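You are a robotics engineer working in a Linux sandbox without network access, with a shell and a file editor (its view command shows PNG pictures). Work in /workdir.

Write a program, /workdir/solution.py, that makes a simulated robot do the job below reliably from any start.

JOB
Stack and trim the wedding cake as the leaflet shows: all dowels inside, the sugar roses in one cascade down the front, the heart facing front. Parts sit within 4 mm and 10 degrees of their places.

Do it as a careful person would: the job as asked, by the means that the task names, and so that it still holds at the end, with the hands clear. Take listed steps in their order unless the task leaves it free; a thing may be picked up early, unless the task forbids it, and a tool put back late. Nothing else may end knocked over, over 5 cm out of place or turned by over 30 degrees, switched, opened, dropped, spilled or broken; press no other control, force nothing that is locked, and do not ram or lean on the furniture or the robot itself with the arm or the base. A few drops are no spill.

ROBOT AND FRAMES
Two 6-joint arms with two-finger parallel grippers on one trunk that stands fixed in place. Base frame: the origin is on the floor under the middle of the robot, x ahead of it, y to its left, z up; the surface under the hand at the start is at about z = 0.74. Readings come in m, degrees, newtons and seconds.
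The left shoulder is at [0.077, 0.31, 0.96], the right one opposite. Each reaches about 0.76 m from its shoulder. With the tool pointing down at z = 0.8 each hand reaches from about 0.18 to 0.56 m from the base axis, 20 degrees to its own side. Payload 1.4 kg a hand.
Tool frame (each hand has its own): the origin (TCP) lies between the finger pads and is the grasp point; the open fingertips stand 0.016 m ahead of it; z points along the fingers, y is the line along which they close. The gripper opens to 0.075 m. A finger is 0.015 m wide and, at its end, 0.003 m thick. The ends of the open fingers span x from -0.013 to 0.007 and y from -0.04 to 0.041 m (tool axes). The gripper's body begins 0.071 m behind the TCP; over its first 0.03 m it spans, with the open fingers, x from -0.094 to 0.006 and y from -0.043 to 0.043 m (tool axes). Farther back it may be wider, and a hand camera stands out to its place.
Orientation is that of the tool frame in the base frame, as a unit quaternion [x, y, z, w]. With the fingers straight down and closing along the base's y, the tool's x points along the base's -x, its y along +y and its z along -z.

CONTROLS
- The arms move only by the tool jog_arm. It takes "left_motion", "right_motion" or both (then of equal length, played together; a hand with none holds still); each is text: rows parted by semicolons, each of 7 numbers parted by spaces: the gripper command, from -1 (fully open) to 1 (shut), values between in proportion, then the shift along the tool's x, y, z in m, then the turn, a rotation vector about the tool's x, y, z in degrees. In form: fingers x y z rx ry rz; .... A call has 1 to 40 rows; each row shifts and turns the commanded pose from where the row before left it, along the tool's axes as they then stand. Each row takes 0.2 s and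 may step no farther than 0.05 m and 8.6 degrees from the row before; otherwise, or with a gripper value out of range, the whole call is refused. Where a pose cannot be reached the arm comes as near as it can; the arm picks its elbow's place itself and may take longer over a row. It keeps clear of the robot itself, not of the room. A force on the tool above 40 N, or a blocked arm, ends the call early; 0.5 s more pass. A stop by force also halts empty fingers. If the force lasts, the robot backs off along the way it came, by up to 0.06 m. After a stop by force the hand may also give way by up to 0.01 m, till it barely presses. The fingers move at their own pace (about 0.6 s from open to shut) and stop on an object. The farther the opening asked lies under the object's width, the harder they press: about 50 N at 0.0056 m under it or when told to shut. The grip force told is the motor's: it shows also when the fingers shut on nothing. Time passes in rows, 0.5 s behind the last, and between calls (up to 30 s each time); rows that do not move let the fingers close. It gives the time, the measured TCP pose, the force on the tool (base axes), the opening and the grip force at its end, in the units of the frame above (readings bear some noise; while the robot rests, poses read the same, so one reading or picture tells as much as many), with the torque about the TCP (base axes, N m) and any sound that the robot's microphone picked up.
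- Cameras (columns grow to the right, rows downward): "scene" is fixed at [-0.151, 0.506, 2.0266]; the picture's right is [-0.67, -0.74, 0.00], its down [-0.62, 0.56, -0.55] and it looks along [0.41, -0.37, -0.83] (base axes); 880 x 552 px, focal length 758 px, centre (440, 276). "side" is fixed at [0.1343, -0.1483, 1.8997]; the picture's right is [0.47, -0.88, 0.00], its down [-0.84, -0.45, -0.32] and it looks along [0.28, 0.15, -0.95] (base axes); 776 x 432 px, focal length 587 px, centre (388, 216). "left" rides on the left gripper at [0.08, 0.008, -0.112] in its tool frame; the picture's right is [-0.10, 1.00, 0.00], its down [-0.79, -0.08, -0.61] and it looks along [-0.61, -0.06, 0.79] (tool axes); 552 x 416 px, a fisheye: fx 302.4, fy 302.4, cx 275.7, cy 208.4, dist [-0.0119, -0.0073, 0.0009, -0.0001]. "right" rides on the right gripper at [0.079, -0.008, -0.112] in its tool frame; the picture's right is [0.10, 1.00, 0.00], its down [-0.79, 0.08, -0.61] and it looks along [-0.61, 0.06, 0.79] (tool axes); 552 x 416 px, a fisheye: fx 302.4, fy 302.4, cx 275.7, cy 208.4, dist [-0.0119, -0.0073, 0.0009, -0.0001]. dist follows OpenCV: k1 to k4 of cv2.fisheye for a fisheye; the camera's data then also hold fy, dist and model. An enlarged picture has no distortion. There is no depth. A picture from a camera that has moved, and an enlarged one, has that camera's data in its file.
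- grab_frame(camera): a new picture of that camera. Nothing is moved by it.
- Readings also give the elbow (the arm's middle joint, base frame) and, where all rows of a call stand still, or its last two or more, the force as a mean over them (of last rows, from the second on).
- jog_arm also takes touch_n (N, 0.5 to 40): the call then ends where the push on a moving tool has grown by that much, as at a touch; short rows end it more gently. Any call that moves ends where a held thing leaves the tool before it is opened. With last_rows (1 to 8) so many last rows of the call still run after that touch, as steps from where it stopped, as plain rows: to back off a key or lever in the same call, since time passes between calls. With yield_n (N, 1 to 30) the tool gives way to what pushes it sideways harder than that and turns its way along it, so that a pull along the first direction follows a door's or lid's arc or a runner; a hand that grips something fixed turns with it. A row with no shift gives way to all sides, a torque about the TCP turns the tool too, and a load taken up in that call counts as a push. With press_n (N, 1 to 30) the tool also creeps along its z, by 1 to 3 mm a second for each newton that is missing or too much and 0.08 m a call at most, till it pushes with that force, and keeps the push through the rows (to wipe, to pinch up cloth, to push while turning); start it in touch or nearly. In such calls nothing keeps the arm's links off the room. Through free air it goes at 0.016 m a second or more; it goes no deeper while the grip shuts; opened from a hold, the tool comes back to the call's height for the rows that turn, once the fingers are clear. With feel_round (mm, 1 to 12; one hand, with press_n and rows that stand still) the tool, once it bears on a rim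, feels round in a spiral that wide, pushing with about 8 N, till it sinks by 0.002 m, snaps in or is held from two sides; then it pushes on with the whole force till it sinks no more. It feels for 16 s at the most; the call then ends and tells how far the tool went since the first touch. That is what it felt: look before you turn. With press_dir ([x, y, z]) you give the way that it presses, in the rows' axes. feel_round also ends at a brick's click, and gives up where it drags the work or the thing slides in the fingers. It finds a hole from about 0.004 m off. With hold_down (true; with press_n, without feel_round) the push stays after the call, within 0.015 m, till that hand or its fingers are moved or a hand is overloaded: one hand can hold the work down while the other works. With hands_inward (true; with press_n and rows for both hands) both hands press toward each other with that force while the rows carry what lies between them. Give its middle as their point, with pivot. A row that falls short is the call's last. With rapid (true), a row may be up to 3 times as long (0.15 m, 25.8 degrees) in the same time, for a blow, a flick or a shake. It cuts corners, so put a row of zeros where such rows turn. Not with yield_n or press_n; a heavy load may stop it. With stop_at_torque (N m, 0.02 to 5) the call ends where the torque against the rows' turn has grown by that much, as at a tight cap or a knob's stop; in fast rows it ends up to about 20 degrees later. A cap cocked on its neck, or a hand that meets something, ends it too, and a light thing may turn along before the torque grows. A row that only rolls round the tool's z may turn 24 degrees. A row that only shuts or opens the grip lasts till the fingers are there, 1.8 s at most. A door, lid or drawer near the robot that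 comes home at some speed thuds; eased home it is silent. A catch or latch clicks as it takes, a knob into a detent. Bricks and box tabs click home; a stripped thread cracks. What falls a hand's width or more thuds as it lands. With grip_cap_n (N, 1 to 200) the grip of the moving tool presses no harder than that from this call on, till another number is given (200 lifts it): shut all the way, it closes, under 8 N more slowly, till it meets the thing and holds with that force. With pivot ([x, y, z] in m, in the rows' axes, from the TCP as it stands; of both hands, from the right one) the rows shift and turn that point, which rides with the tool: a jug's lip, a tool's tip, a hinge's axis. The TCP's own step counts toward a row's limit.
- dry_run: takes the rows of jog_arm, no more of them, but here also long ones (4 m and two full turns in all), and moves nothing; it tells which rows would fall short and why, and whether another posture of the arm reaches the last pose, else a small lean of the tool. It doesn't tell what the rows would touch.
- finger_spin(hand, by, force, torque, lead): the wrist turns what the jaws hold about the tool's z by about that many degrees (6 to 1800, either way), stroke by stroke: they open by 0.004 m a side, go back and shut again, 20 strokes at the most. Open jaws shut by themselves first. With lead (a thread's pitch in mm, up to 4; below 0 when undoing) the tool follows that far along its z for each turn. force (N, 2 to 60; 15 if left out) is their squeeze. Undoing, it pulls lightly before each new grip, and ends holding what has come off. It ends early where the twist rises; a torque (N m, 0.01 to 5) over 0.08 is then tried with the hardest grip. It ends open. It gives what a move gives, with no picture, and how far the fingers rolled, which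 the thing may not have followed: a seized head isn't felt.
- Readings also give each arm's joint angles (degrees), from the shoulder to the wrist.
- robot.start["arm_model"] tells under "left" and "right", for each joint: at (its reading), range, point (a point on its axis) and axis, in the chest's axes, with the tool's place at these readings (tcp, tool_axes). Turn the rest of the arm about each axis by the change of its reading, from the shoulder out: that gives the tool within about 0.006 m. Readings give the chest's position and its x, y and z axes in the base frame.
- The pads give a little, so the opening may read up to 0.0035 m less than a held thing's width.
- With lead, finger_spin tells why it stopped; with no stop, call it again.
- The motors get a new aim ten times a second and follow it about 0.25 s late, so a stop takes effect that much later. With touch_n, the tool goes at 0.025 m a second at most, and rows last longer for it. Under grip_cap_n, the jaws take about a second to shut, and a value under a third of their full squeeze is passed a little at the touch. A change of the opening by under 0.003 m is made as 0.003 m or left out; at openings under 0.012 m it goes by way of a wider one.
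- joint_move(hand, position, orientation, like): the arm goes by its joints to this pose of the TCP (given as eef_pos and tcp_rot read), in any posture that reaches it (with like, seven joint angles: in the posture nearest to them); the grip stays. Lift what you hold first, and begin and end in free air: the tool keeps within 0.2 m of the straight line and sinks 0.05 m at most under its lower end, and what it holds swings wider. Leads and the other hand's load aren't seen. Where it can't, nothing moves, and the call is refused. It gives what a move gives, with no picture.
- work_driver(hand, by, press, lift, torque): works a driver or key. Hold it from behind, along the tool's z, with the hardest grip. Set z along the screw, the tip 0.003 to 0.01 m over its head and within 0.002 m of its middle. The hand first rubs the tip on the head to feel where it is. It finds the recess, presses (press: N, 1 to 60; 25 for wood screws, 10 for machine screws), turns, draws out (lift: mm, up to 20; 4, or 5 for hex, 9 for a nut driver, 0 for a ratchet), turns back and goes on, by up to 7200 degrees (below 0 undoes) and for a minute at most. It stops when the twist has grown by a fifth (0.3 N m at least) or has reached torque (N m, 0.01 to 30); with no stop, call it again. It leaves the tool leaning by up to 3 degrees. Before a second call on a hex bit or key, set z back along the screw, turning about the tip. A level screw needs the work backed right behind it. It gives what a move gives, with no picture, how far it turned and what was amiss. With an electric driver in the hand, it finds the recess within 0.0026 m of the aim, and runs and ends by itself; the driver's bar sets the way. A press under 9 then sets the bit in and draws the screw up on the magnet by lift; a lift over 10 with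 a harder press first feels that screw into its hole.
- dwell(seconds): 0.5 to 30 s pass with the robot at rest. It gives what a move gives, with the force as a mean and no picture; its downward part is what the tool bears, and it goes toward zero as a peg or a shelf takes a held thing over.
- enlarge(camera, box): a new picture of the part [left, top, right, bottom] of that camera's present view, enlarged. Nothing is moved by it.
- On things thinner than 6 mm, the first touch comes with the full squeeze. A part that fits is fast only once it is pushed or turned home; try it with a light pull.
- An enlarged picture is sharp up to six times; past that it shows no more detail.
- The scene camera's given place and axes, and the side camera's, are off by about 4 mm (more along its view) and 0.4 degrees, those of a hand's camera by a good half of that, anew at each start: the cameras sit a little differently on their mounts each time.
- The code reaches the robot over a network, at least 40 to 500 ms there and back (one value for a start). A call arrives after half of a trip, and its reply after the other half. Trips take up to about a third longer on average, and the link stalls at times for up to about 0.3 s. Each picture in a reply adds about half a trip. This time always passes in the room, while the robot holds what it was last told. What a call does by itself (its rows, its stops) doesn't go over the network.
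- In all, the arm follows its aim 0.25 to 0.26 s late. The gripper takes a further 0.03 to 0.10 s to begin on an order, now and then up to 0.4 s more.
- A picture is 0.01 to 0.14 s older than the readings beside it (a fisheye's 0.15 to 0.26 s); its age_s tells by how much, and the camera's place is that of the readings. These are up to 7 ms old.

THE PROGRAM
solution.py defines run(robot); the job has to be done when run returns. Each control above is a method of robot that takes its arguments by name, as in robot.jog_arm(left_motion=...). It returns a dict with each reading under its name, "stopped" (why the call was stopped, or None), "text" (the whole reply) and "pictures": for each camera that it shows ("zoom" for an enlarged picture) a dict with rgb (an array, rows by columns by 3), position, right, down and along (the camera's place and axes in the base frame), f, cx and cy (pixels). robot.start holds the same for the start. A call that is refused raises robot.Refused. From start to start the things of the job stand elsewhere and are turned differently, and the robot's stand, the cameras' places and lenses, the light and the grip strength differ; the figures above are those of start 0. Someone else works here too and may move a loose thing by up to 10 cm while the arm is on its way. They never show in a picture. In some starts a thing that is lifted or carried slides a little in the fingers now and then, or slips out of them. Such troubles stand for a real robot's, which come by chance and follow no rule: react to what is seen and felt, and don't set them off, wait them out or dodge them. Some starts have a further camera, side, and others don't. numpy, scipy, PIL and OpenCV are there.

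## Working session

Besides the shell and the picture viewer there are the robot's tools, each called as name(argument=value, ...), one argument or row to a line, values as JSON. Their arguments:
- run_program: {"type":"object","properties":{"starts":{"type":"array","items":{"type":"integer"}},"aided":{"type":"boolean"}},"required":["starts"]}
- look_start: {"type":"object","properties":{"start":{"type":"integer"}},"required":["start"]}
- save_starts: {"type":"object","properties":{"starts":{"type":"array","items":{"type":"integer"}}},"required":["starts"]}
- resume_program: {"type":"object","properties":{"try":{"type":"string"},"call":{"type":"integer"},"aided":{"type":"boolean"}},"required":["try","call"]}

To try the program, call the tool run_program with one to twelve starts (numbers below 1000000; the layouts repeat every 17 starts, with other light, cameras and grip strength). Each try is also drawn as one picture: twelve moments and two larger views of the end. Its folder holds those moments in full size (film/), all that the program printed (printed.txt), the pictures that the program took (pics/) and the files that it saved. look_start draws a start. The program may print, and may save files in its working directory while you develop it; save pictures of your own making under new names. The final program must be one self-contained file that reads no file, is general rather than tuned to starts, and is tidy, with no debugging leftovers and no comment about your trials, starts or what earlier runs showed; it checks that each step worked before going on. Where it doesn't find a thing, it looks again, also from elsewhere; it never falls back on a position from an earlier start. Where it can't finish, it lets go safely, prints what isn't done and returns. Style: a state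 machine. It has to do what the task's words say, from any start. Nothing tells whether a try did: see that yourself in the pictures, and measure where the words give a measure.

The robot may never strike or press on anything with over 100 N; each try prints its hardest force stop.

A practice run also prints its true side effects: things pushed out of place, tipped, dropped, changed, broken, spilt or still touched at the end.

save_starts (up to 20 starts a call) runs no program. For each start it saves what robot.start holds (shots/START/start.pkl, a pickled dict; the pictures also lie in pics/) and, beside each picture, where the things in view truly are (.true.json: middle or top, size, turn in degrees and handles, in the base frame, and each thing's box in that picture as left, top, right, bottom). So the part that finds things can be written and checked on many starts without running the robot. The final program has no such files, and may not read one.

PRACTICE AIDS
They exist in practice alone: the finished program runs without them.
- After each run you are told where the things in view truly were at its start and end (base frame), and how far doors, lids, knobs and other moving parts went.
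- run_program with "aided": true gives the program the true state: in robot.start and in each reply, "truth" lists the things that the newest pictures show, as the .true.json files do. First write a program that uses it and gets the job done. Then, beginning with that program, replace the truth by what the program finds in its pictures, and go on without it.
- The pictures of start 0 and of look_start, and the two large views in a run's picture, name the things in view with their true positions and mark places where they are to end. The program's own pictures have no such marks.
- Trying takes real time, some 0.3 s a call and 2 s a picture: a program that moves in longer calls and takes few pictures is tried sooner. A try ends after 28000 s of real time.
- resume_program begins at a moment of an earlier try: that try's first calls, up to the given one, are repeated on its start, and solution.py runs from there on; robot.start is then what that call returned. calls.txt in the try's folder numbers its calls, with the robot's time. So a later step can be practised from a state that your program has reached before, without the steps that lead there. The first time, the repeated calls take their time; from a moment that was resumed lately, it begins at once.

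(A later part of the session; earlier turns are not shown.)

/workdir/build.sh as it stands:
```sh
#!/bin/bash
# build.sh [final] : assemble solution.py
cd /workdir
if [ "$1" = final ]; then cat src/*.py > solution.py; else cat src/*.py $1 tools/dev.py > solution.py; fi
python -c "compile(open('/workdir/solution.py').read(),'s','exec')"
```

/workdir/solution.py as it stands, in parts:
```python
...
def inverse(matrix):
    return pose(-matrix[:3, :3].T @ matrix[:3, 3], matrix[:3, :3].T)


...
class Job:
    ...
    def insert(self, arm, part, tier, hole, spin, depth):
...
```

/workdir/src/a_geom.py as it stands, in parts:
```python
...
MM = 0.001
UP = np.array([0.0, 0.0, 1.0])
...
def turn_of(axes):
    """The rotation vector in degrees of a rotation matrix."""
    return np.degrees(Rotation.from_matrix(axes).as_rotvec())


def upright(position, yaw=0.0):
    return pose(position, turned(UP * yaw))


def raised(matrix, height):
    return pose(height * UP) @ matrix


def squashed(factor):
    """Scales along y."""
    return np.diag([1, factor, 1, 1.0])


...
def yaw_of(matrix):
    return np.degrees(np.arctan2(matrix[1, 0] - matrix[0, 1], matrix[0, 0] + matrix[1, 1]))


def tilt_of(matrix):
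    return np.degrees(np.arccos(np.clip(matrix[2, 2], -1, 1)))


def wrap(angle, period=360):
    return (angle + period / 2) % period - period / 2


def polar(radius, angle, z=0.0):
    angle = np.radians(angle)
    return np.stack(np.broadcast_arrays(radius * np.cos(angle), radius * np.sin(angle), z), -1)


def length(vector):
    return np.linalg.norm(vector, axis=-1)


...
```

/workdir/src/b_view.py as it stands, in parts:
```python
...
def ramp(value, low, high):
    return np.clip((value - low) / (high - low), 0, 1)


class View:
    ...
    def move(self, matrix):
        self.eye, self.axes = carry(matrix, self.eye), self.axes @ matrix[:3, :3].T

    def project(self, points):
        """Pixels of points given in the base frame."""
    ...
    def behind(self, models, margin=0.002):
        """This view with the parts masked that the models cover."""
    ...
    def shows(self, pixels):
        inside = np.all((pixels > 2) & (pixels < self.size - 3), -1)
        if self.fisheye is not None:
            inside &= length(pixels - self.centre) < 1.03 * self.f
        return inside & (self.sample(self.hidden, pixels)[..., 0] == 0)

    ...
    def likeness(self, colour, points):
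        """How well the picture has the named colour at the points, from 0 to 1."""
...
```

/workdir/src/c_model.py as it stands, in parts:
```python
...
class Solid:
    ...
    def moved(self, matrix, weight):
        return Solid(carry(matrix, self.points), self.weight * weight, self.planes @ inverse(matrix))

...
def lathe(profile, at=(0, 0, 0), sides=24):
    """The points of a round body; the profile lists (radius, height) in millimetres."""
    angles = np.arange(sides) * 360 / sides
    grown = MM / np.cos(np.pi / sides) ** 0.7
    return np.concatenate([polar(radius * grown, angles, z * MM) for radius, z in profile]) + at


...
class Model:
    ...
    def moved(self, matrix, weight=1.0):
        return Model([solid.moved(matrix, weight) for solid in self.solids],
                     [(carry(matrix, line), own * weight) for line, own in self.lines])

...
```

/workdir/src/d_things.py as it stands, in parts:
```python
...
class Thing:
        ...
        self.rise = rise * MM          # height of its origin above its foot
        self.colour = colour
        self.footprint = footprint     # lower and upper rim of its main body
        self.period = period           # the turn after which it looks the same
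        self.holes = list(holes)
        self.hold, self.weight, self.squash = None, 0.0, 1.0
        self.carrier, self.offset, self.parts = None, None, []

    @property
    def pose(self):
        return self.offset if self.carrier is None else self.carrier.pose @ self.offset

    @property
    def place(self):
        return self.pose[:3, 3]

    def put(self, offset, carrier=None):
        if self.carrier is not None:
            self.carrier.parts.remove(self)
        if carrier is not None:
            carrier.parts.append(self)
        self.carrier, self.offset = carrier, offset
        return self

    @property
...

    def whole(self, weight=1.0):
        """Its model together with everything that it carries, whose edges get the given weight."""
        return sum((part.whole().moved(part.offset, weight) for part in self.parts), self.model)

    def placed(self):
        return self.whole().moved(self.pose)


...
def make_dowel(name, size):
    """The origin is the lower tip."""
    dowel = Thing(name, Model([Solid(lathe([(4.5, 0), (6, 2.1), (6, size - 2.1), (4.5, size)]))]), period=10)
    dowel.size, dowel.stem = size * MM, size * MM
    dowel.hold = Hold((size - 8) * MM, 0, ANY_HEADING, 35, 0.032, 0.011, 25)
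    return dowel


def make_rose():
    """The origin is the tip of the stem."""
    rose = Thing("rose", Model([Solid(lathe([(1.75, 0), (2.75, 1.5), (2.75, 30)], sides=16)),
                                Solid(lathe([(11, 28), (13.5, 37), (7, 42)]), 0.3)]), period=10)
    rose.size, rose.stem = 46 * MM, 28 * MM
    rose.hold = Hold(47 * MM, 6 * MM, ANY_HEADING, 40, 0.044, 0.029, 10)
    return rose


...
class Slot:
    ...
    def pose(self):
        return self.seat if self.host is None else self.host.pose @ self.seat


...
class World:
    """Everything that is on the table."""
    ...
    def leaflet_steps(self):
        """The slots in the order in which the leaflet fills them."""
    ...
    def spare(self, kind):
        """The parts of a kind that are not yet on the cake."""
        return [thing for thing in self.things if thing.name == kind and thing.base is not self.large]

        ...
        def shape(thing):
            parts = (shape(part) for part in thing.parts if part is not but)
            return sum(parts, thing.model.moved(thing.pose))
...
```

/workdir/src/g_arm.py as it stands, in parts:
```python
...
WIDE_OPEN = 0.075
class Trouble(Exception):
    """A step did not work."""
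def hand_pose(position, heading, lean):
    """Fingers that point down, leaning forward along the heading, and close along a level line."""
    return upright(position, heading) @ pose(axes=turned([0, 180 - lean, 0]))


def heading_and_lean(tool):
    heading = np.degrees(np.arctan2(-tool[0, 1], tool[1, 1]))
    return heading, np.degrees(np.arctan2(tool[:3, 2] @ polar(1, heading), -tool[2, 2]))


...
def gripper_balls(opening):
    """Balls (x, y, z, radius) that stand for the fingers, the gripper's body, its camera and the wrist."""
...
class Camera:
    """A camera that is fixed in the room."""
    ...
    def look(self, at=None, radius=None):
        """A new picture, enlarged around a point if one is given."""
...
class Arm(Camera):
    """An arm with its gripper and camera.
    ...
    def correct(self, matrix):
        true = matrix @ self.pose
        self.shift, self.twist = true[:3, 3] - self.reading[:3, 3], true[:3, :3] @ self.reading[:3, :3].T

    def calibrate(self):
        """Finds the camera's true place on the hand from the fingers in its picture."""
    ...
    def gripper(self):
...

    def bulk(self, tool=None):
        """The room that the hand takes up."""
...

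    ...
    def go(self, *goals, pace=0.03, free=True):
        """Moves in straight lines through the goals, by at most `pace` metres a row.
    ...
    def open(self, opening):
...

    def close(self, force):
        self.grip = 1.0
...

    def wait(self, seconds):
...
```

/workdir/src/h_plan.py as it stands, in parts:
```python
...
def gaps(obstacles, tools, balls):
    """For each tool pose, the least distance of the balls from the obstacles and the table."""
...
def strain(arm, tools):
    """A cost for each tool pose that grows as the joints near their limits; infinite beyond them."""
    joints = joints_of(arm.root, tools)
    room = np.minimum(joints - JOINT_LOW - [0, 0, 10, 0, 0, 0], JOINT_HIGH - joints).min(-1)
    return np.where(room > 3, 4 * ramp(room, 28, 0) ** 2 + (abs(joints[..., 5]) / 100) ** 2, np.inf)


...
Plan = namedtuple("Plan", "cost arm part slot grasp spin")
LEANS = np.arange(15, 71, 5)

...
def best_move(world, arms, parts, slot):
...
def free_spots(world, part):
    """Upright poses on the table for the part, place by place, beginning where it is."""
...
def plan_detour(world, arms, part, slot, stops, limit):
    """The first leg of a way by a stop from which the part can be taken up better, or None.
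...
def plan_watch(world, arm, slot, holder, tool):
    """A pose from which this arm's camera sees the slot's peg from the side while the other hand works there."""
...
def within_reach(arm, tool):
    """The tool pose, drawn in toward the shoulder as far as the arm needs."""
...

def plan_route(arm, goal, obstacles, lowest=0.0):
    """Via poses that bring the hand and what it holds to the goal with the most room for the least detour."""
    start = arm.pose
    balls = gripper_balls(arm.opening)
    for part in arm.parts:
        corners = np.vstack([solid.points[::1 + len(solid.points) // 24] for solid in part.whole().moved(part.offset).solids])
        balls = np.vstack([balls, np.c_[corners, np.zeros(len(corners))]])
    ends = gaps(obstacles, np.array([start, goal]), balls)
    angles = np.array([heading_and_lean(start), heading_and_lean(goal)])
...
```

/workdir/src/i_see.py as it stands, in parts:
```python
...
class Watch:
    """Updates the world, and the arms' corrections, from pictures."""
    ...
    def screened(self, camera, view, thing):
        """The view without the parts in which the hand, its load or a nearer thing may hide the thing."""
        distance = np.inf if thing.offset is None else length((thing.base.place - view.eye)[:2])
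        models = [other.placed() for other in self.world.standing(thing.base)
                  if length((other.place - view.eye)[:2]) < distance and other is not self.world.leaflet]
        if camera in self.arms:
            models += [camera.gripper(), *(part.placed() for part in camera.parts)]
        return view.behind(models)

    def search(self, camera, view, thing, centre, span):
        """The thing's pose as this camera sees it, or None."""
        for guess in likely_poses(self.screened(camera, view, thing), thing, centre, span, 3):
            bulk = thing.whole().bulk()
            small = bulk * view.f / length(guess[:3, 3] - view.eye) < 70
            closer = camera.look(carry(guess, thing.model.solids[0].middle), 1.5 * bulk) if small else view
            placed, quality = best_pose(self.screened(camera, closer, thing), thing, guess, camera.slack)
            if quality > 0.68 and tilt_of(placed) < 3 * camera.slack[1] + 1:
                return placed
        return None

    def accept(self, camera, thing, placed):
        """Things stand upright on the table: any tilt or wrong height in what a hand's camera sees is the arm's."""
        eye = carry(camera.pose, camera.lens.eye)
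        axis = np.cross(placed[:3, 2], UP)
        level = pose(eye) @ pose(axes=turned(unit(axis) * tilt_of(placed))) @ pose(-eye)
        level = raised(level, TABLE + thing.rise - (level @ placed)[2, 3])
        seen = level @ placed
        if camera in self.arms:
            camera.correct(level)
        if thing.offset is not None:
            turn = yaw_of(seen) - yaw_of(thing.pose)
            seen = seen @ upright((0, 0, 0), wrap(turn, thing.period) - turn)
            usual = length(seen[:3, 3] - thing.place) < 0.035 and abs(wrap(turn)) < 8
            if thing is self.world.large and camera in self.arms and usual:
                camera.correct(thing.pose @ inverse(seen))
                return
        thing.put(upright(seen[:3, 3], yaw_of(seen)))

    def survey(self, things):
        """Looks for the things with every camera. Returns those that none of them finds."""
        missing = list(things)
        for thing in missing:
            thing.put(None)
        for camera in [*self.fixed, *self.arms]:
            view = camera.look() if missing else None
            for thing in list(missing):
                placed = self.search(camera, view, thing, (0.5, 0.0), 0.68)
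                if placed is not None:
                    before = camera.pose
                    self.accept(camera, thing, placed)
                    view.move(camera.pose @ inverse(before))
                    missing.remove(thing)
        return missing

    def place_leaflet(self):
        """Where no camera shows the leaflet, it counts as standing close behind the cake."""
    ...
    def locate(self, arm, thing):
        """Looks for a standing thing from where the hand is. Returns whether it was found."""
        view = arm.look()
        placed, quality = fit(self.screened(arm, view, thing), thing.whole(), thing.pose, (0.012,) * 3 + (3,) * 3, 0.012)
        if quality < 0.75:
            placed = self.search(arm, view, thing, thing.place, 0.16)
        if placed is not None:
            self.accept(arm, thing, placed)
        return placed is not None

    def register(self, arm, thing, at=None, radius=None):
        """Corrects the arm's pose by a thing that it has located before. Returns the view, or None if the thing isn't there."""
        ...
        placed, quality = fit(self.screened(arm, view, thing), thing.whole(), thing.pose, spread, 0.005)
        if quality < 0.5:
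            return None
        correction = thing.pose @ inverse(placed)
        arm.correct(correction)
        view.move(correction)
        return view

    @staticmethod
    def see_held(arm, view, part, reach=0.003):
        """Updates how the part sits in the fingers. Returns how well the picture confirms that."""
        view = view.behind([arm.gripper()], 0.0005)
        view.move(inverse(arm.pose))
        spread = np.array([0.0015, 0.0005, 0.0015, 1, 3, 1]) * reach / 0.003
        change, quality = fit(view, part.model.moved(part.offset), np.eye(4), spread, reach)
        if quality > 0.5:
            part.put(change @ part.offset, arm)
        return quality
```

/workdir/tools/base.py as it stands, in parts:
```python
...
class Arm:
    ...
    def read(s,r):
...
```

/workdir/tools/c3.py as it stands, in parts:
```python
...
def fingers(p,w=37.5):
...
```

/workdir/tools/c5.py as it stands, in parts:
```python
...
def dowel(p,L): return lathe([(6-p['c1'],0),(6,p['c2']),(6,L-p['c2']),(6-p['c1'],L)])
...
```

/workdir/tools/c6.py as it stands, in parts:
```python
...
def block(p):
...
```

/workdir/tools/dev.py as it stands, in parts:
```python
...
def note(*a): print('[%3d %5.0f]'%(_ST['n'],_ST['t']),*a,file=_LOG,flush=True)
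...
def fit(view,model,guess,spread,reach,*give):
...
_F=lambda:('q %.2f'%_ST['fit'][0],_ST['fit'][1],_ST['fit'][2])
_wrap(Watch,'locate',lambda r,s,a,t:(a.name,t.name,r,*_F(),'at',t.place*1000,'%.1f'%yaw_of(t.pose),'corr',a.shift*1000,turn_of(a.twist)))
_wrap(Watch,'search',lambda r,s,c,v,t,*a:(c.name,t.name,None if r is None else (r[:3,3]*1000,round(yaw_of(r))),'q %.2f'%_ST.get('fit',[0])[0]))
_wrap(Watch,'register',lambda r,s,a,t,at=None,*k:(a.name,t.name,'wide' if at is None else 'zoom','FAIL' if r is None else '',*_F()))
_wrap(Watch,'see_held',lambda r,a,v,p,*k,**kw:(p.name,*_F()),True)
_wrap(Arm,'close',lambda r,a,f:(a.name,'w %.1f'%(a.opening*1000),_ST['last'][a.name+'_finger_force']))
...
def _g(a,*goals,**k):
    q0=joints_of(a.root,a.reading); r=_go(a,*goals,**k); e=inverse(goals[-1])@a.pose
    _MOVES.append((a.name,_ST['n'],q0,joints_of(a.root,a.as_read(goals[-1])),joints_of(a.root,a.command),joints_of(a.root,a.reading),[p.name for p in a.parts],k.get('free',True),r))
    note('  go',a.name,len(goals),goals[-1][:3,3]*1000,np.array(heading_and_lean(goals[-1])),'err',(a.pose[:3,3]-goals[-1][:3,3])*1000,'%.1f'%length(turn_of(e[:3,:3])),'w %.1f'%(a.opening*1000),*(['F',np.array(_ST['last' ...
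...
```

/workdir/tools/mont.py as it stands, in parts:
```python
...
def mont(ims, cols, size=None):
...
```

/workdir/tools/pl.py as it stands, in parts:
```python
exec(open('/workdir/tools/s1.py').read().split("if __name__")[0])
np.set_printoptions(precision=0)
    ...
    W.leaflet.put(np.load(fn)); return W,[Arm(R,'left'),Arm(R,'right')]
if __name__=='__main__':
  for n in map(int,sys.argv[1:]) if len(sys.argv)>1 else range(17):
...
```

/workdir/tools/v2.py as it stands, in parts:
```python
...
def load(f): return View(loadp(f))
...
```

```bash
cd /workdir; python - <<'E'
def sub(f,a,b):
    s=open(f).read(); assert s.count(a)==1,(f,a,s.count(a)); open(f,'w').write(s.replace(a,b))
f='src/h_plan.py'
sub(f,"LEANS = np.arange(15, 71, 5)","LEANS = np.arange(16, 73, 4)")
sub(f,"[0, 0, 10, 0, 0, 0]","[0, 0, 5, 0, 0, 0]")
sub(f,'''def plan_route(''','''def plan_retreat(arm, obstacles):
    """A short straight way out from between the things, within the plane of the fingers."""
    heading = heading_and_lean(arm.pose)[0]
    ways = [polar(-np.cos(slope), heading, np.sin(slope)) for slope in np.radians([60, 90, 35, 10])]
    tools = np.array([[pose(distance * way) @ arm.pose for distance in (0.02, 0.04, 0.06)] for way in ways])
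    cost = np.minimum(strain(arm, tools).max(1), 20) + 5 * ramp(gaps(obstacles, tools, gripper_balls(arm.opening)), 0.02, -0.005).sum(1)
    return tools[cost.argmin(), -1]


def plan_route(''')
f='src/i_see.py'
sub(f,'''        if camera in self.arms:
            models += [camera.gripper(), *(part.placed() for part in camera.parts)]
        return view.behind(models)
''','''        return view.behind(models + [model for arm in self.arms for model in (arm.gripper(), *(part.placed() for part in arm.parts))])
''')
s=open(f).read()
s=s[:s.index("    @staticmethod\n    def see_held")]+'''    @staticmethod
    def see_held(arm, view, part, reach=0.003):
        """Updates how the part sits in the fingers, which squash a soft one. Returns how well the picture confirms that."""
        view = view.behind([arm.gripper()], 0.0005)
        view.move(inverse(arm.pose))
        spread = np.array([0.0015, 0.0005, 0.0015, 1, 3, 1]) * reach / 0.003
        change, quality = fit(view, part.model.moved(part.offset), squashed(part.squash), spread, reach, 0.04 if part.weight else 1e-6)
        if quality > 0.5:
            part.squash = length(change[:3, 1])
            part.put(change @ squashed(1 / part.squash) @ part.offset, arm)
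        return quality

    def see_load(self, watcher, holder, part, host, reach):
        """Corrects the holder's pose by how the watcher sees its load over the host. Returns how well the picture confirms that."""
        view = self.register(watcher, host, host.place + 0.03 * UP, host.model.bulk())
        if view is None:
            return 0.0
        view = view.behind([arm.gripper() for arm in self.arms])
        tool, quality = fit(view, part.model.moved(part.offset), holder.pose @ squashed(part.squash), (reach,) * 3 + (2,) * 3, reach, 0.01)
        if quality > 0.5:
            holder.correct(tool @ squashed(1 / length(tool[:3, 1])) @ inverse(holder.pose))
        return quality

    def sort_roses(self, view):
        """Names the roses in the flower block by their colour; the two that look most so are pink."""
        roses = self.world.roses
        for rose in set(roses) & set(self.world.block.parts):
            spots = carry(rose.pose, lathe([(3, 40), (6, 39)], sides=6))
            rose.pinkness += np.mean((view.likeness("pink", spots) - view.likeness("blue", spots)) * view.shows(view.project(spots)))
        for rank, rose in enumerate(sorted(roses, key=lambda rose: -rose.pinkness)):
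            rose.name = "pink rose" if rank < 2 else "blue rose"


'''
s=s.replace('''            if quality > 0.68 and tilt_of(placed) < 3 * camera.slack[1] + 1:
                return placed
        return None

    def accept(self, camera, thing, placed):''','''            if quality > 0.68 and tilt_of(placed) < 3 * camera.slack[1] + 1:
                self.accept(camera, closer, thing, placed)
                return True
        return False

    def accept(self, camera, view, thing, placed):''')
s=s.replace('''"""The thing's pose as this camera sees it, or None."""''','''"""Looks for the thing around a point. Returns whether it was found."""''')
s=s.replace('''        thing.put(upright(seen[:3, 3], yaw_of(seen)))
''','''        thing.put(upright(seen[:3, 3], yaw_of(seen)))
        if thing is self.world.block:
            view = copy.copy(view)
            view.move(level)
            self.sort_roses(view)
''')
s=s.replace('''                placed = self.search(camera, view, thing, (0.5, 0.0), 0.68)
                if placed is not None:
                    before = camera.pose
                    self.accept(camera, thing, placed)
''','''                before = camera.pose
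                if self.search(camera, view, thing, (0.5, 0.0), 0.68):
''')
s=s.replace('''            placed = self.search(arm, view, thing, thing.place, 0.16)
        if placed is not None:
            self.accept(arm, thing, placed)
        return placed is not None
''','''            return self.search(arm, view, thing, thing.place, 0.16)
        self.accept(arm, view, thing, placed)
        return True
''')
open(f,'w').write(s)
sub('src/d_things.py',"rose.size, rose.stem = 46 * MM, 28 * MM","rose.stem, rose.pinkness = 28 * MM, 0.0")
sub('src/d_things.py',"dowel.size, dowel.stem = size * MM, size * MM","dowel.stem = size * MM")
sub('src/d_things.py','''    def whole(''','''    @property
    def foot(self):
        return carry(self.pose, -self.rise * UP)

    @property
    def height(self):
        return max(solid.points[:, 2].max() for solid in self.model.solids) + self.rise

    def whole(''')
f='tools/dev.py'
sub(f,"None if r is None else (r[:3,3]*1000,round(yaw_of(r)))","(t.place*1000,round(yaw_of(t.pose))) if r else None")
sub(f,"(p.name,*_F()),True)","(p.name,*_F(),'sq %.3f'%p.squash),True)\n_wrap(Watch,'see_load',lambda r,s,w,h,p,*k:(p.name,*_F(),'corr',h.shift*1000,turn_of(h.twist)))")
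sub(f,"[p.name for p in a.parts],k.get('free',True),r))","[p.name for p in a.parts],k.get('free',True),r,a.load,a.root))")
E
cat > src/j_work.py <<'E'
# ----------------------------------------------------------------------------------------------
# The work
# ----------------------------------------------------------------------------------------------
class Job:
    """A state machine: each state is a method that does one step and returns the next state."""

    def __init__(self, robot):
        self.world = World()
        self.arms = [Arm(robot, "left"), Arm(robot, "right")]
        fixed = [Camera(robot, name) for name in ("scene", "side") if name in robot.start["pictures"]]
        self.watch = Watch(self.world, fixed, self.arms)
        self.todo = self.world.leaflet_steps()
        self.arm = self.part = self.slot = self.grasp = self.spin = None

    def run(self):
        state = self.survey
        while state is not None:
            note('=====', state.__name__)
            state = state()

    def other(self, arm):
        return self.arms[1 - self.arms.index(arm)]

    def obstacles(self, arm):
        other = self.other(arm)
        return sum((part.placed() for part in other.parts), self.world.obstacles() + other.bulk())

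    def travel(self, arm, goal, pace=0.035, lowest=0.0):
        arm.go(*plan_route(arm, goal, self.obstacles(arm), lowest), pace=pace)

    def rest(self, arm, lowest=0.0):
        side = np.sign(arm.root[1])
        goal = hand_pose([0.27, 0.44 * side, 1.04], -25 * side, 15)
        if length(goal[:3, 3] - arm.pose[:3, 3]) > 0.02:
            self.travel(arm, goal, lowest=lowest)

    def survey(self):
        world = self.world
        for arm in self.arms:
            arm.calibrate()
        missing = self.watch.survey([world.large, world.medium, world.small, world.rack, world.block, world.heart])
        for arm in self.arms:
            self.rest(arm, 1.02)
        missing = self.watch.survey(missing)
        self.watch.place_leaflet()
        note('missing', [m.name for m in missing], world.leaflet.place * 1000, [r.name for r in world.roses])
        return self.choose

    def choose(self):
        if not self.todo:
            return self.finish
        world, slot = self.world, self.todo[0]
        plan = best_move(world, self.arms, world.spare(slot.kind), slot)
        if plan.cost > 3 and "dowel" not in slot.kind:
            alike = [later for later in self.todo[1:] if (later.kind, later.host) == (slot.kind, slot.host)]
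            stops = [alike] if slot.let_go else free_spots(world, plan.part)
            plan = plan_detour(world, self.arms, plan.part, slot, stops, min(plan.cost - 1.5, 20)) or plan
        cost, self.arm, self.part, self.slot, self.grasp, self.spin = plan
        note('plan', self.slot.kind, self.slot is slot, self.arm.name, '%.1f' % cost, np.array(heading_and_lean(self.part.pose @ self.grasp)), self.spin)
        return self.approach

    def approach(self):
        arm, part = self.arm, self.part
        self.rest(self.other(arm))
        expected = part.pose
        above = part.height - part.rise - part.hold.height + 0.045
        self.travel(arm, within_reach(arm, raised(part.pose @ self.grasp, above)))
        if not self.watch.locate(arm, part.base):
            raise Trouble("lost")
        if length(part.place - expected[:3, 3]) > 0.025 or abs(wrap(yaw_of(part.pose) - yaw_of(expected))) > 12:
            return self.choose
        return self.grip

    def grip(self):
        arm, part = self.arm, self.part
        goal = part.pose @ self.grasp
        arm.open(part.hold.opening)
        self.travel(arm, raised(goal, 0.025), 0.02)
        self.watch.register(arm, part.base)
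        for height in (0.007, 0, 0, 0, 0, 0):
            arm.go(raised(goal, height), pace=0.01)
            self.watch.register(arm, part.base)
            miss = (inverse(goal) @ arm.pose)[:3, 3]
            note('grasp miss', miss * 1000)
            if np.all(abs(miss) < [0.002, 0.0013, 0.002]):
                break
        arm.close(part.hold.force)
        if part.weight:
            arm.wait(2)
            note('w', arm.opening * 1000)
        offset = inverse(arm.pose) @ part.pose
        offset[1, 3] -= (offset @ self.grasp)[1, 3]
        part.put(offset, arm)
        arm.load, part.squash = part.weight, 0.825 if part.weight else 1.0
        arm.go(raised(arm.pose, 0.012 if self.slot.host is None else 0.03), pace=0.01, free=False)
        self.watch.see_held(arm, self.look_at_part(), part, 0.005)
        return self.set_down if self.slot.host is None else self.carry

    def look_at_part(self):
        part = self.part
        return self.arm.look() if part.weight else self.arm.look(part.foot + 0.4 * part.height * UP, 0.7 * part.height)

    def tool_over(self, height):
        """The tool pose that holds the part so high over its seat."""
        return raised(self.slot.pose @ upright((0, 0, 0), self.spin), height) @ inverse(self.part.offset)

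    def set_down(self):
        arm = self.arm
        if length(self.slot.pose[:3, 3] - self.part.place) > 0.03:
            self.travel(arm, self.tool_over(0.02))
        else:
            arm.go(*[raised(self.part.pose, 0) @ upright((0, 0, 0), turn) @ inverse(self.part.offset) for turn in
                     np.linspace(0, heading_and_lean(self.tool_over(0))[0] - heading_and_lean(arm.pose)[0], 4)[1:-1]], self.tool_over(0.012))
        arm.load = 0.0
        arm.go(self.tool_over(-0.002), pace=0.005, free=False)
        return self.release

    def carry(self):
        arm, part, slot = self.arm, self.part, self.slot
        self.travel(arm, within_reach(arm, self.tool_over(slot.depth + 0.025)))
        if part.weight:
            watcher = self.other(arm)
            watcher.open(WIDE_OPEN)
            self.travel(watcher, plan_watch(self.world, watcher, slot, arm, self.tool_over(slot.depth))[0])
            if not self.watch.locate(watcher, slot.host.base):
                raise Trouble("lost")
            self.watch.see_held(arm, arm.look(), part)
            self.watch.see_load(watcher, arm, part, slot.host, 0.012)
        elif not self.watch.locate(arm, slot.host.base):
            raise Trouble("lost")
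        return self.align

    def miss(self):
        """Looks how far the part's foot is from the slot's mouth."""
        arm, part, slot = self.arm, self.part, self.slot
        if part.weight:
            self.watch.see_load(self.other(arm), arm, part, slot.host, 0.005)
        else:
            view = self.watch.register(arm, slot.host, part.foot + 0.25 * part.height * UP, max(0.7 * part.height, 0.05))
            self.watch.see_held(arm, view, part)
        miss = part.foot - carry(slot.pose, (slot.depth - part.rise) * UP)
        note('miss', miss * 1000, 'tilt %.1f yaw %.1f' % (tilt_of(part.pose), wrap(yaw_of(part.pose) - yaw_of(slot.pose) - self.spin)))
        return miss

    def steer(self, height, **options):
        """Brings the part's foot so high over the slot's mouth; a small turn is not worth the play that it stirs up."""
        goal = self.tool_over(self.slot.depth + height)
        if length(turn_of(goal[:3, :3].T @ self.arm.pose[:3, :3])) < 1.3:
            goal = pose(carry(goal @ self.part.offset, -self.part.rise * UP) - self.part.foot) @ self.arm.pose
        self.arm.go(goal, **options)

    def align(self):
        arm, part, slot = self.arm, self.part, self.slot
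        self.steer(0.012, pace=0.012)
        if not part.weight:
            self.watch.register(arm, slot.host.base)
        miss = self.miss()
        for attempt in range(4):
            for tries in range(8):
                self.steer(0.004, pace=0.006)
                miss = self.miss()
                if length(miss[:2]) < 0.0008 + 0.00015 * tries + 0.0005 * bool(part.weight) and miss[2] < 0.007:
                    break
            self.steer(-0.008, pace=0.004, free=False)
            if self.miss()[2] < -0.004:
                return self.seat
            self.steer(0.008, pace=0.006, free=False)
            self.miss()
        raise Trouble("no way in")

    def seat(self):
        self.arm.load = 0.0
        self.steer(self.slot.let_go - self.slot.depth, pace=0.005, free=False)
        self.miss()
        return self.release

    def release(self):
        arm, part, slot = self.arm, self.part, self.slot
        arm.open(max(part.hold.width + 0.009, 0.03) if slot.let_go else part.hold.opening)
        part.put(slot.seat, slot.host)
        part.squash = 1.0
        arm.go(plan_retreat(arm, self.obstacles(arm)), pace=0.015)
        if slot.host is None:
            self.watch.locate(arm, part)
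        else:
            self.watch.register(arm, slot.host.base)
            self.watch.register(arm, slot.host, carry(slot.pose, slot.depth * UP), 0.06)
        if slot is self.todo[0]:
            self.todo.pop(0)
        return self.choose

    def finish(self):
        for arm in self.arms:
            self.rest(arm)


def run(robot):
    Job(robot).run()
E
./build.sh; python tools/pl.py 14 15
```

```text
14 l0.0 l0.0 l0.0 l0.0 |m l0.4 51>-45/32 w0.0@40 l1.7 l1.6 l1.2 |s r9.8 -35>45/68 w0.0@-40 |b r5.0 11>-40/40 |p r1.3 1>-20/40 |b r0.9 1>-0/40 |p r1.1 -19>10/40 |b r0.7 21>50/40 |h r1.9 -55>90/48 w0.5@-20 13s
15 l0.1 l0.0 l0.0 l0.0 |m l0.3 -64>-45/32 w0.0@40 l1.8 l1.5 l1.2 |s l0.3 -50>-45/40 w0.0@40 |b l1.2 -41>-60/48 |p l1.1 -51>-30/48 |b r0.9 -1>0/40 |p r1.0 9>10/40 |b r0.7 -1>50/40 |h r7.7 -94>90/52 w0.2@-10 14s
```

run_program(
  starts=[6],
)

```text
start 6: the program crashed; ended at 39 s after 60 calls; force stops 0; side effects: dowel bottom is still touched; picture: runs/018_start6/film.png
truly, at the start (base frame, m): long dowel middle [0.549, 0.301, 0.786], turned -86.0 degrees; long dowel middle [0.552, 0.251, 0.786], turned -86.0 degrees; long dowel middle [0.556, 0.201, 0.786], turned -86.0 degrees; long dowel middle [0.559, 0.151, 0.786], turned -86.0 degrees; medium cake tier middle [0.324, 0.238, 0.786], turned -18.0 degrees; short dowel middle [0.501, 0.272, 0.777], turned -86.0 degrees; short dowel middle [0.504, 0.223, 0.777], turned -86.0 degrees; short dowel middle [0.507, 0.173, 0.777], turned -86.0 degrees; small cake tier middle [0.374, -0.364, 0.78], turned 82.0 degrees; blue sugar rose middle [0.532, -0.226, 0.775], turned -76.0 degrees; pink sugar rose middle [0.546, -0.285, 0.775], turned -76.0 degrees; blue sugar rose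 middle [0.56, -0.343, 0.775], turned -76.0 degrees; pink sugar rose middle [0.487, -0.268, 0.775], turned -76.0 degrees; blue sugar rose middle [0.501, -0.326, 0.775], turned -76.0 degrees; heart topper middle [0.251, -0.439, 0.78], turned 58.0 degrees; sugar flower block middle [0.52, -0.291, 0.754], turned -76.0 degrees
truly, at the end (base frame, m): long dowel middle [0.549, 0.301, 0.786], turned -86.0 degrees; long dowel middle [0.44, -0.063, 0.911], turned -123.0 degrees; long dowel middle [0.556, 0.201, 0.786], turned -86.0 degrees; long dowel middle [0.559, 0.151, 0.786], turned -86.0 degrees; medium cake tier middle [0.324, 0.238, 0.786], turned -18.0 degrees; short dowel middle [0.501, 0.272, 0.777], turned -86.0 degrees; short dowel middle [0.504, 0.223, 0.777], turned -86.0 degrees; short dowel middle [0.507, 0.173, 0.777], turned -86.0 degrees; small cake tier middle [0.374, -0.364, 0.78], turned 82.0 degrees; blue sugar rose middle [0.532, -0.226, 0.775], turned -76.0 degrees; pink sugar rose middle [0.546, -0.285, 0.775], turned -76.0 degrees; blue sugar rose middle [0.56, -0.343, 0.775], turned -76.0 degrees; pink sugar rose middle [0.487, -0.268, 0.775], turned -76.0 degrees; blue sugar rose middle [0.501, -0.326, 0.775], turned -76.0 degrees; heart topper middle [0.251, -0.439, 0.78], turned 58.0 degrees; large cake tier middle [0.4, -0.05, 0.81], turned -90.0 degrees
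Traceback (most recent call last):
  File "solution.py", line 1326, in run
    try: _run(_Robot(robot))
         ~~~~^^^^^^^^^^^^^^^
  File "solution.py", line 1277, in run
    Job(robot).run()
    ~~~~~~~~~~~~~~^^
  File "solution.py", line 1098, in run
    state = state()
  File "solution.py", line 1209, in carry
    raise Trouble("lost")
<run_path>.Trouble: lost
```

```bash
cd /workdir; cut -c1-190 runs/018_start6/log.txt | grep -v search; python tools/ov.py 018_start6 4 400 20-60
```

```text
[  0     0] ===== survey
[ 23    10]   go left 6 [ 270.  440. 1040.] [-25.  15.] err [-2.5  0.6  1.5] 0.6 w 75.0
[ 24    13]   go right 6 [ 270. -440. 1040.] [25. 15.] err [-1.   0.3  1. ] 0.3 w 75.0
[ 42    13] missing ['heart'] [630.7 -76.2 738.8] ['blue rose', 'pink rose', 'blue rose', 'blue rose', 'pink rose']
[ 42    13] ===== choose
[ 42    13] plan long dowel True left 0.0 [-5.8 36. ] -40
[ 42    13] ===== approach
[ 43    23]   go left 1 [550.2 256.4 869. ] [-5.8 36. ] err [-0.8 -0.8 -2.1] 0.6 w 75.0
[ 44    23] locate left dowel rack True q 0.18 [-4.6  1.2  9.5] [3.  1.7 5.4] at [527.4 223.  768. ] 5.4 corr [-3.2  1.2 -8.4] [ 1.4  3.9 -0. ]
[ 44    23] ===== grip
[ 46    26]   go left 1 [549.9 250.3 841. ] [-4.6 36. ] err [ 0.6  1.1 -1.1] 0.3 w 31.7
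[ 47    26] register left dowel rack wide  q 0.96 [-0.4 -0.5  0.7] [-0.   0.1 -0. ]
[ 48    27]   go left 1 [549.9 250.3 823. ] [-4.6 36. ] err [-1.9 -3.1 -0.6] 0.6 w 31.7
[ 49    27] register left dowel rack wide  q 0.95 [-0.4 -0.4  0.1] [-0.1  0.1 -0.1]
[ 49    27] grasp miss [-2.7 -2.9 -6. ]
[ 50    28]   go left 1 [549.9 250.3 816. ] [-4.6 36. ] err [-1.8 -1.1 -2. ] 0.4 w 31.7
[ 51    28] register left dowel rack wide  q 0.96 [ 0.2  1.1 -0.1] [0.1 0.  0.1]
[ 51    28] grasp miss [ 2.6 -2.3  0.6]
[ 52    30]   go left 1 [549.9 250.3 816. ] [-4.6 36. ] err [ 3.7 -1.5  3.8] 0.8 w 31.7
[ 53    30] register left dowel rack wide  q 0.95 [1.  0.  2.2] [-0.1 -0.2 -0.1]
[ 53    30] grasp miss [-3.3 -1.3  0.4]
[ 54    31]   go left 1 [549.9 250.3 816. ] [-4.6 36. ] err [-0.9 -0.2 -1.1] 0.3 w 31.7
[ 55    31] register left dowel rack wide  q 0.96 [-0.5 -0.  -0.9] [0.  0.1 0.2]
[ 55    31] grasp miss [ 0.4 -0.3 -0.1]
[ 56    33] close left w 10.7 25.0
[ 57    35]   go left 1 [548.6 250.1 845.3] [-4.7 35.7] err [-0.3  0.2 -2.5] 0.1 w 10.7 F [ 0.3 -0.1 -3.6]
[ 58    35] see_held long dowel q 0.95 [-0.5  0.2  1.1] [ 0.3  0.9 -0.1] sq 1.000
[ 58    35] ===== carry
[ 59    39]   go left 6 [427.2 -72.8 942.9] [-49.7  36.6] err [ 1.3 -0.2 -0.7] 0.4 w 10.7
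[ 60    39] locate left large tier False q 0.16 [ 0.3 -0.   0.3] [ 1.1  0.5 -1.3] at [396.2 -42.2 850. ] 0.4 corr [ -3.2   0.9 -10.3] [ 1.5  3.8 -0.1]
[ 60    39] cpu 10
```

View /workdir/my/m1.png

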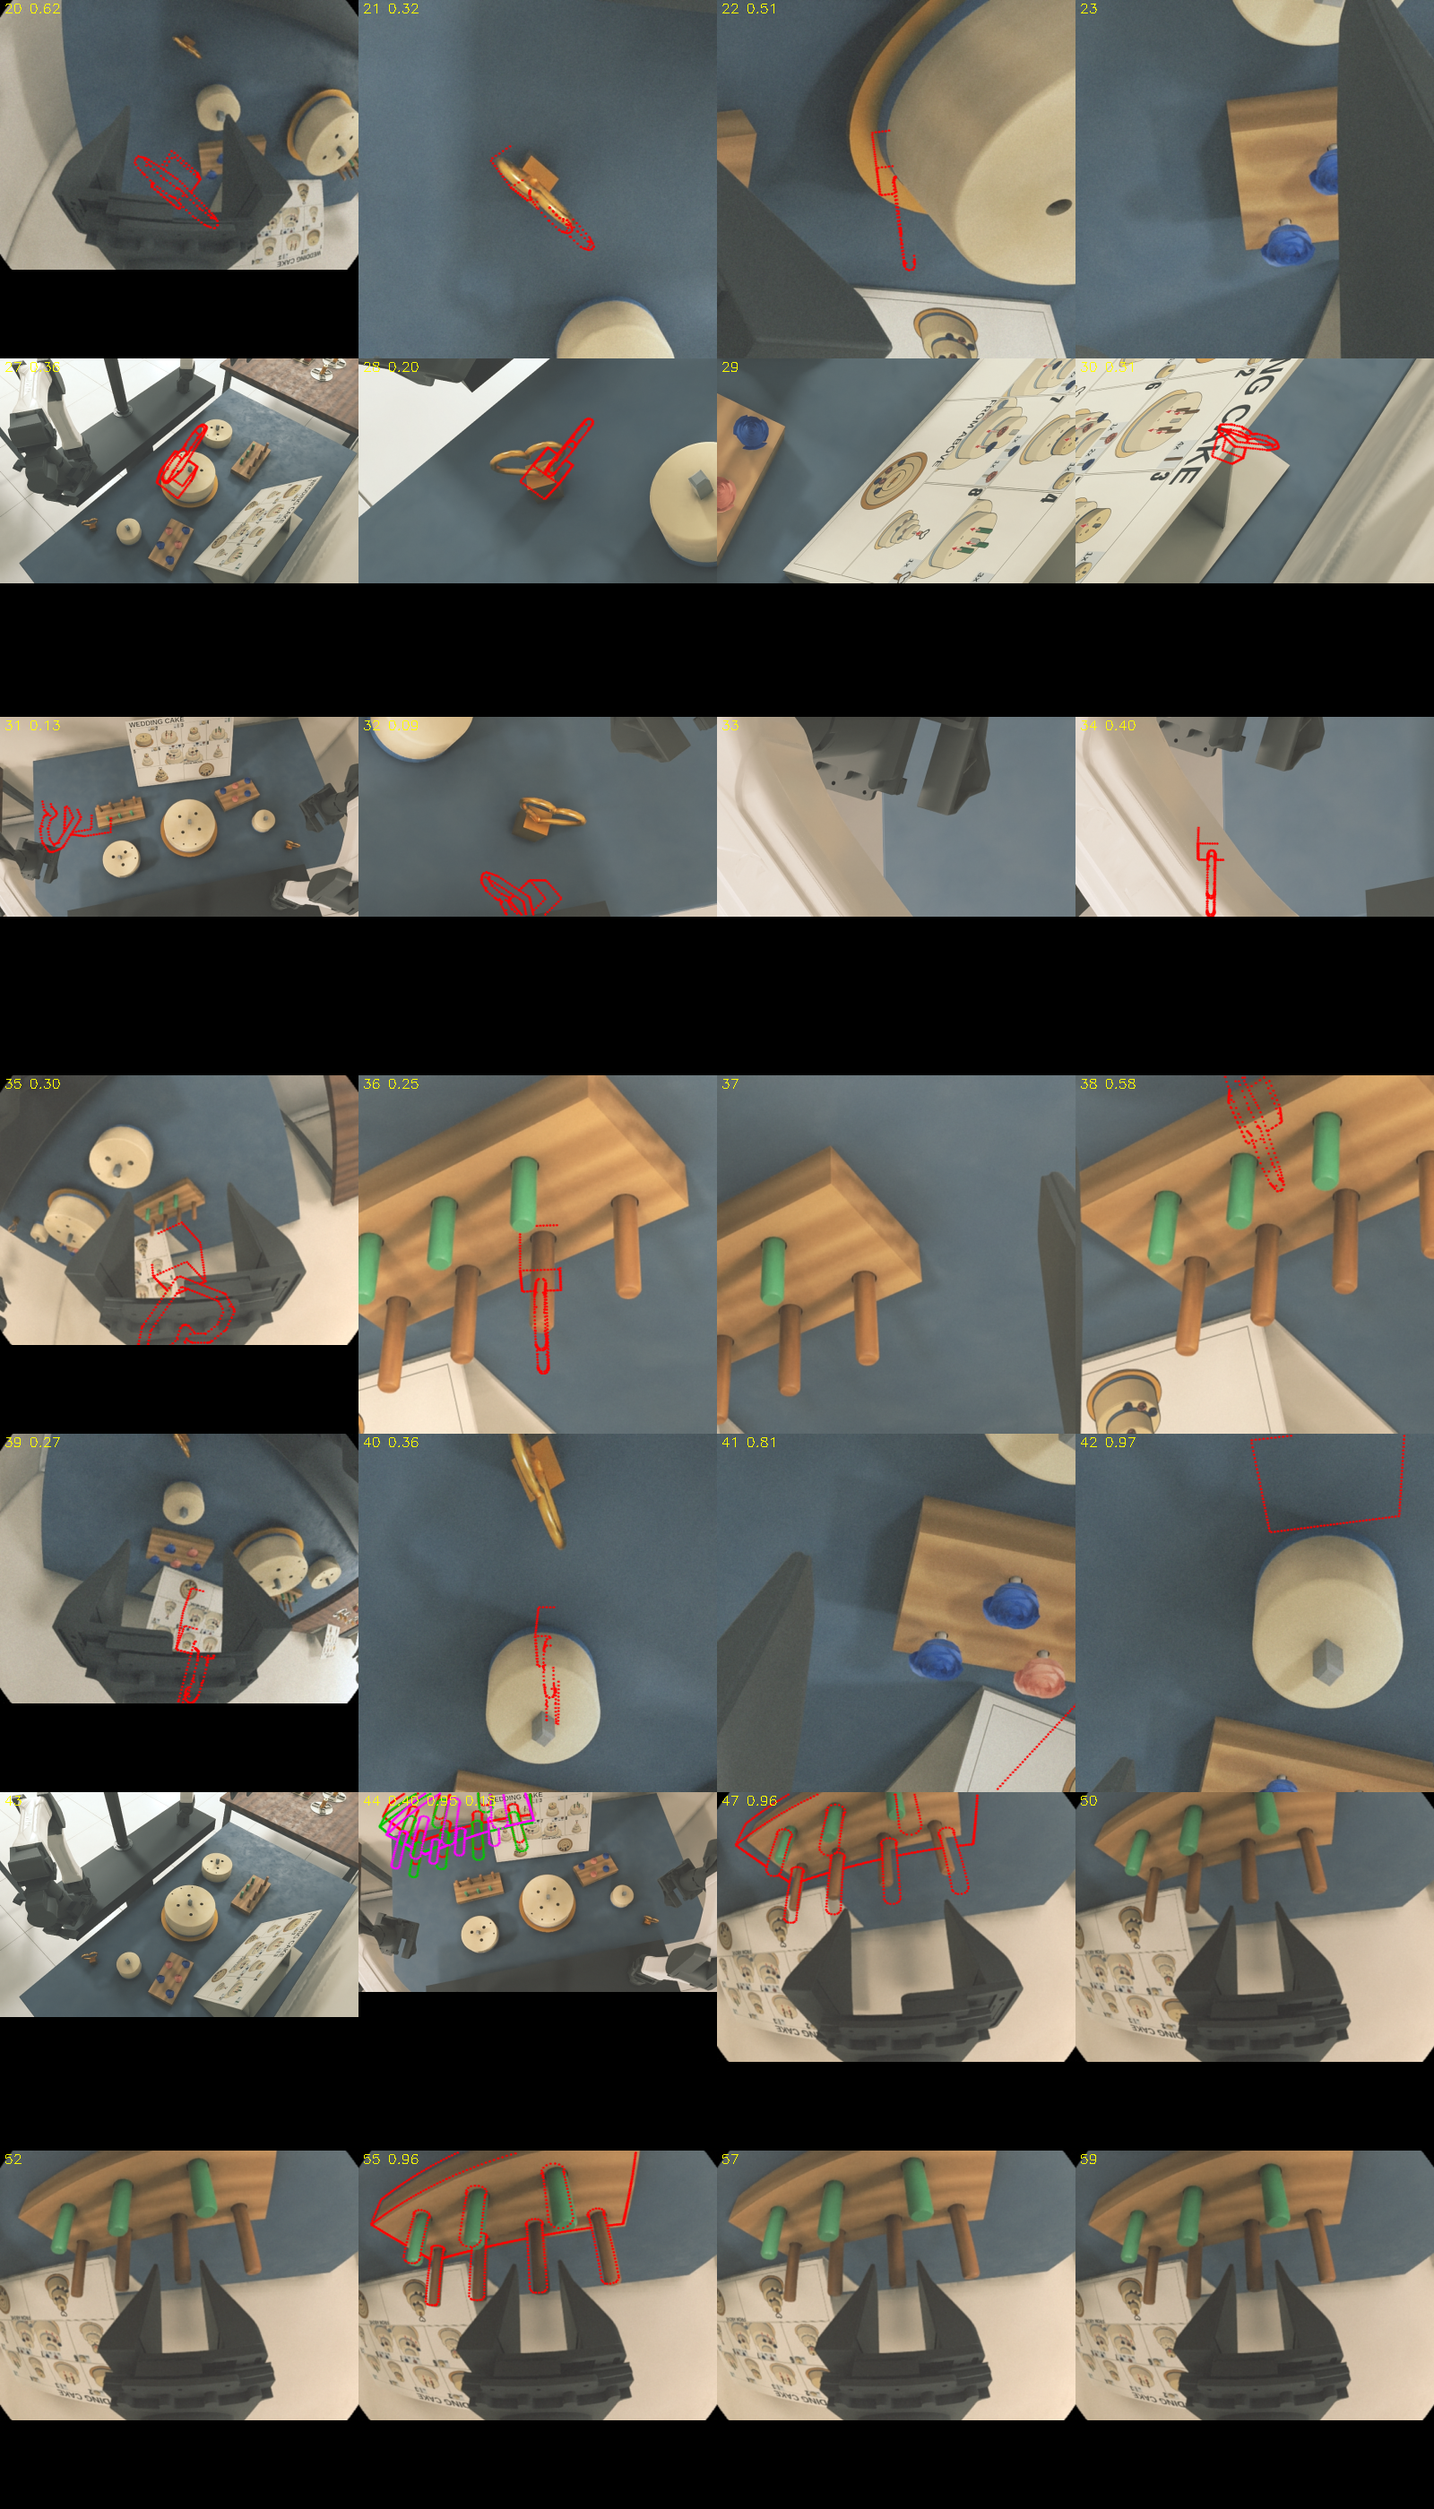

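```bash
cd /workdir; ls runs/018_start6/pics/*.png | xargs -n1 basename | tr '\n' ' '; echo; cut -c1-110 runs/018_start6/calls.txt | sed -n '1,8p;20,30p'; grep search runs/018_start6/log.txt
```

```text
000_left.png 000_right.png 000_scene.png 000_side.png 001_left.png 002_right.png 003_scene.png 004_zoom.png 005_zoom.png 006_zoom.png 007_zoom.png 008_zoom.png 009_zoom.png 010_zoom.png 011_side.png 012_zoom.png 013_zoom.png 014_zoom.png 015_left.png 016_zoom.png 017_zoom.png 019_zoom.png 020_right.png 021_zoom.png 022_zoom.png 023_zoom.png 027_scene.png 028_zoom.png 029_zoom.png 030_zoom.png 031_side.png 032_zoom.png 033_zoom.png 034_zoom.png 035_left.png 036_zoom.png 037_zoom.png 038_zoom.png 039_right.png 040_zoom.png 041_zoom.png 042_zoom.png 043_scene.png 044_side.png 047_left.png 050_left.png 052_left.png 055_left.png 057_left.png 059_left.png 063_zoom.png 065_left.png 
1 0.1 s grab_frame
2 0.3 s grab_frame
3 0.4 s grab_frame
4 0.7 s enlarge
5 1.0 s enlarge
6 1.9 s enlarge
7 2.7 s enlarge
8 3.0 s enlarge
20 6.2 s enlarge
21 6.5 s enlarge
22 6.7 s enlarge
23 10.0 s jog_arm
24 13.1 s jog_arm
25 13.1 s grab_frame
26 13.3 s enlarge
27 13.7 s enlarge
28 14.0 s enlarge
29 14.3 s grab_frame
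30 14.5 s enlarge
[  3     0] search scene large tier (array([396.2, -42.2, 850. ]), 0) q 0.95
[  4     0] search scene medium tier (array([318.6, 243.6, 802. ]), 72) q 0.95
[  5     0] search scene small tier (array([ 376.7, -360.6,  796. ]), -8) q 0.81
[  6     0] search scene dowel rack (array([527.1, 229.6, 768. ]), 4) q 0.34
[  7     0] search scene flower block (array([ 523.3, -283.3,  768. ]), 14) q 0.84
[ 10     0] search scene heart None q 0.06
[ 14     0] search side heart None q 0.05
[ 18     0] search left heart None q 0.32
[ 22     0] search right heart None q 0.33
[ 28    13] search scene heart None q 0.07
[ 32    13] search side heart None q 0.06
[ 36    13] search left heart None q 0.22
[ 40    13] search right heart None q 0.27
[ 44    23] search left dowel rack (array([527.4, 223. , 768. ]), 5) q 0.18
[ 60    39] search left large tier None q 0.16
```

```bash
cd /workdir; cat > tools/ov.py <<'E'
"""ov.py run cols size n1 n2 a-b ... : pictures (by call number) with the fitted edges drawn"""
import sys,pickle,glob,cv2,numpy as np
sys.path.insert(0,'/workdir/tools'); from mont import mont
def pic_files(run):
    calls=[int(l.split()[0]) for l in open(run+'/calls.txt') if 'grab_frame' in l or 'enlarge' in l]
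    files=[f for f in sorted(glob.glob(run+'/pics/*.png'),key=lambda f:int(f.split('/')[-1].split('_')[0])) if not f.split('/')[-1].startswith('000')]
    return dict(zip(calls[::-1],files[::-1]))
if __name__=='__main__':
    run=glob.glob('/workdir/runs/'+sys.argv[1])[0]; F=pickle.load(open(run+'/fits.pkl','rb')); ims=[]; S=int(sys.argv[3]); P=pic_files(run); ns=[]
    for a in sys.argv[4:]: ns+=range(int(a.split('-')[0]),int(a.split('-')[-1])+1)
    for n in ns:
        if n not in P: continue
        im=cv2.imread(P[n]); k=S/max(im.shape[1],im.shape[0]*4/3); im=cv2.resize(im,None,fx=k,fy=k,interpolation=cv2.INTER_AREA if k<1 else cv2.INTER_CUBIC); L=F.get(n,[])
        if len(L)>3: L=[max(L,key=lambda x:x[0])]
        for (q,u),c in zip(L,[(0,0,255),(0,200,0),(255,0,255)]):
            for p in u.astype(float): cv2.circle(im,tuple(np.round(((p+.5)*k-.5)*16).astype(int)),9,c,-1,cv2.LINE_AA,4)
        cv2.putText(im,'%d '%n+' '.join('%.2f'%q for q,_ in L),(4,14),0,0.5,(0,255,255),1); ims.append(im)
    cv2.imwrite('/workdir/my/m1.png',mont(ims[:16],int(sys.argv[2])))
E
python tools/ov.py 018_start6 3 440 8 12 20 26 30 60
```

```text
(no output)
```

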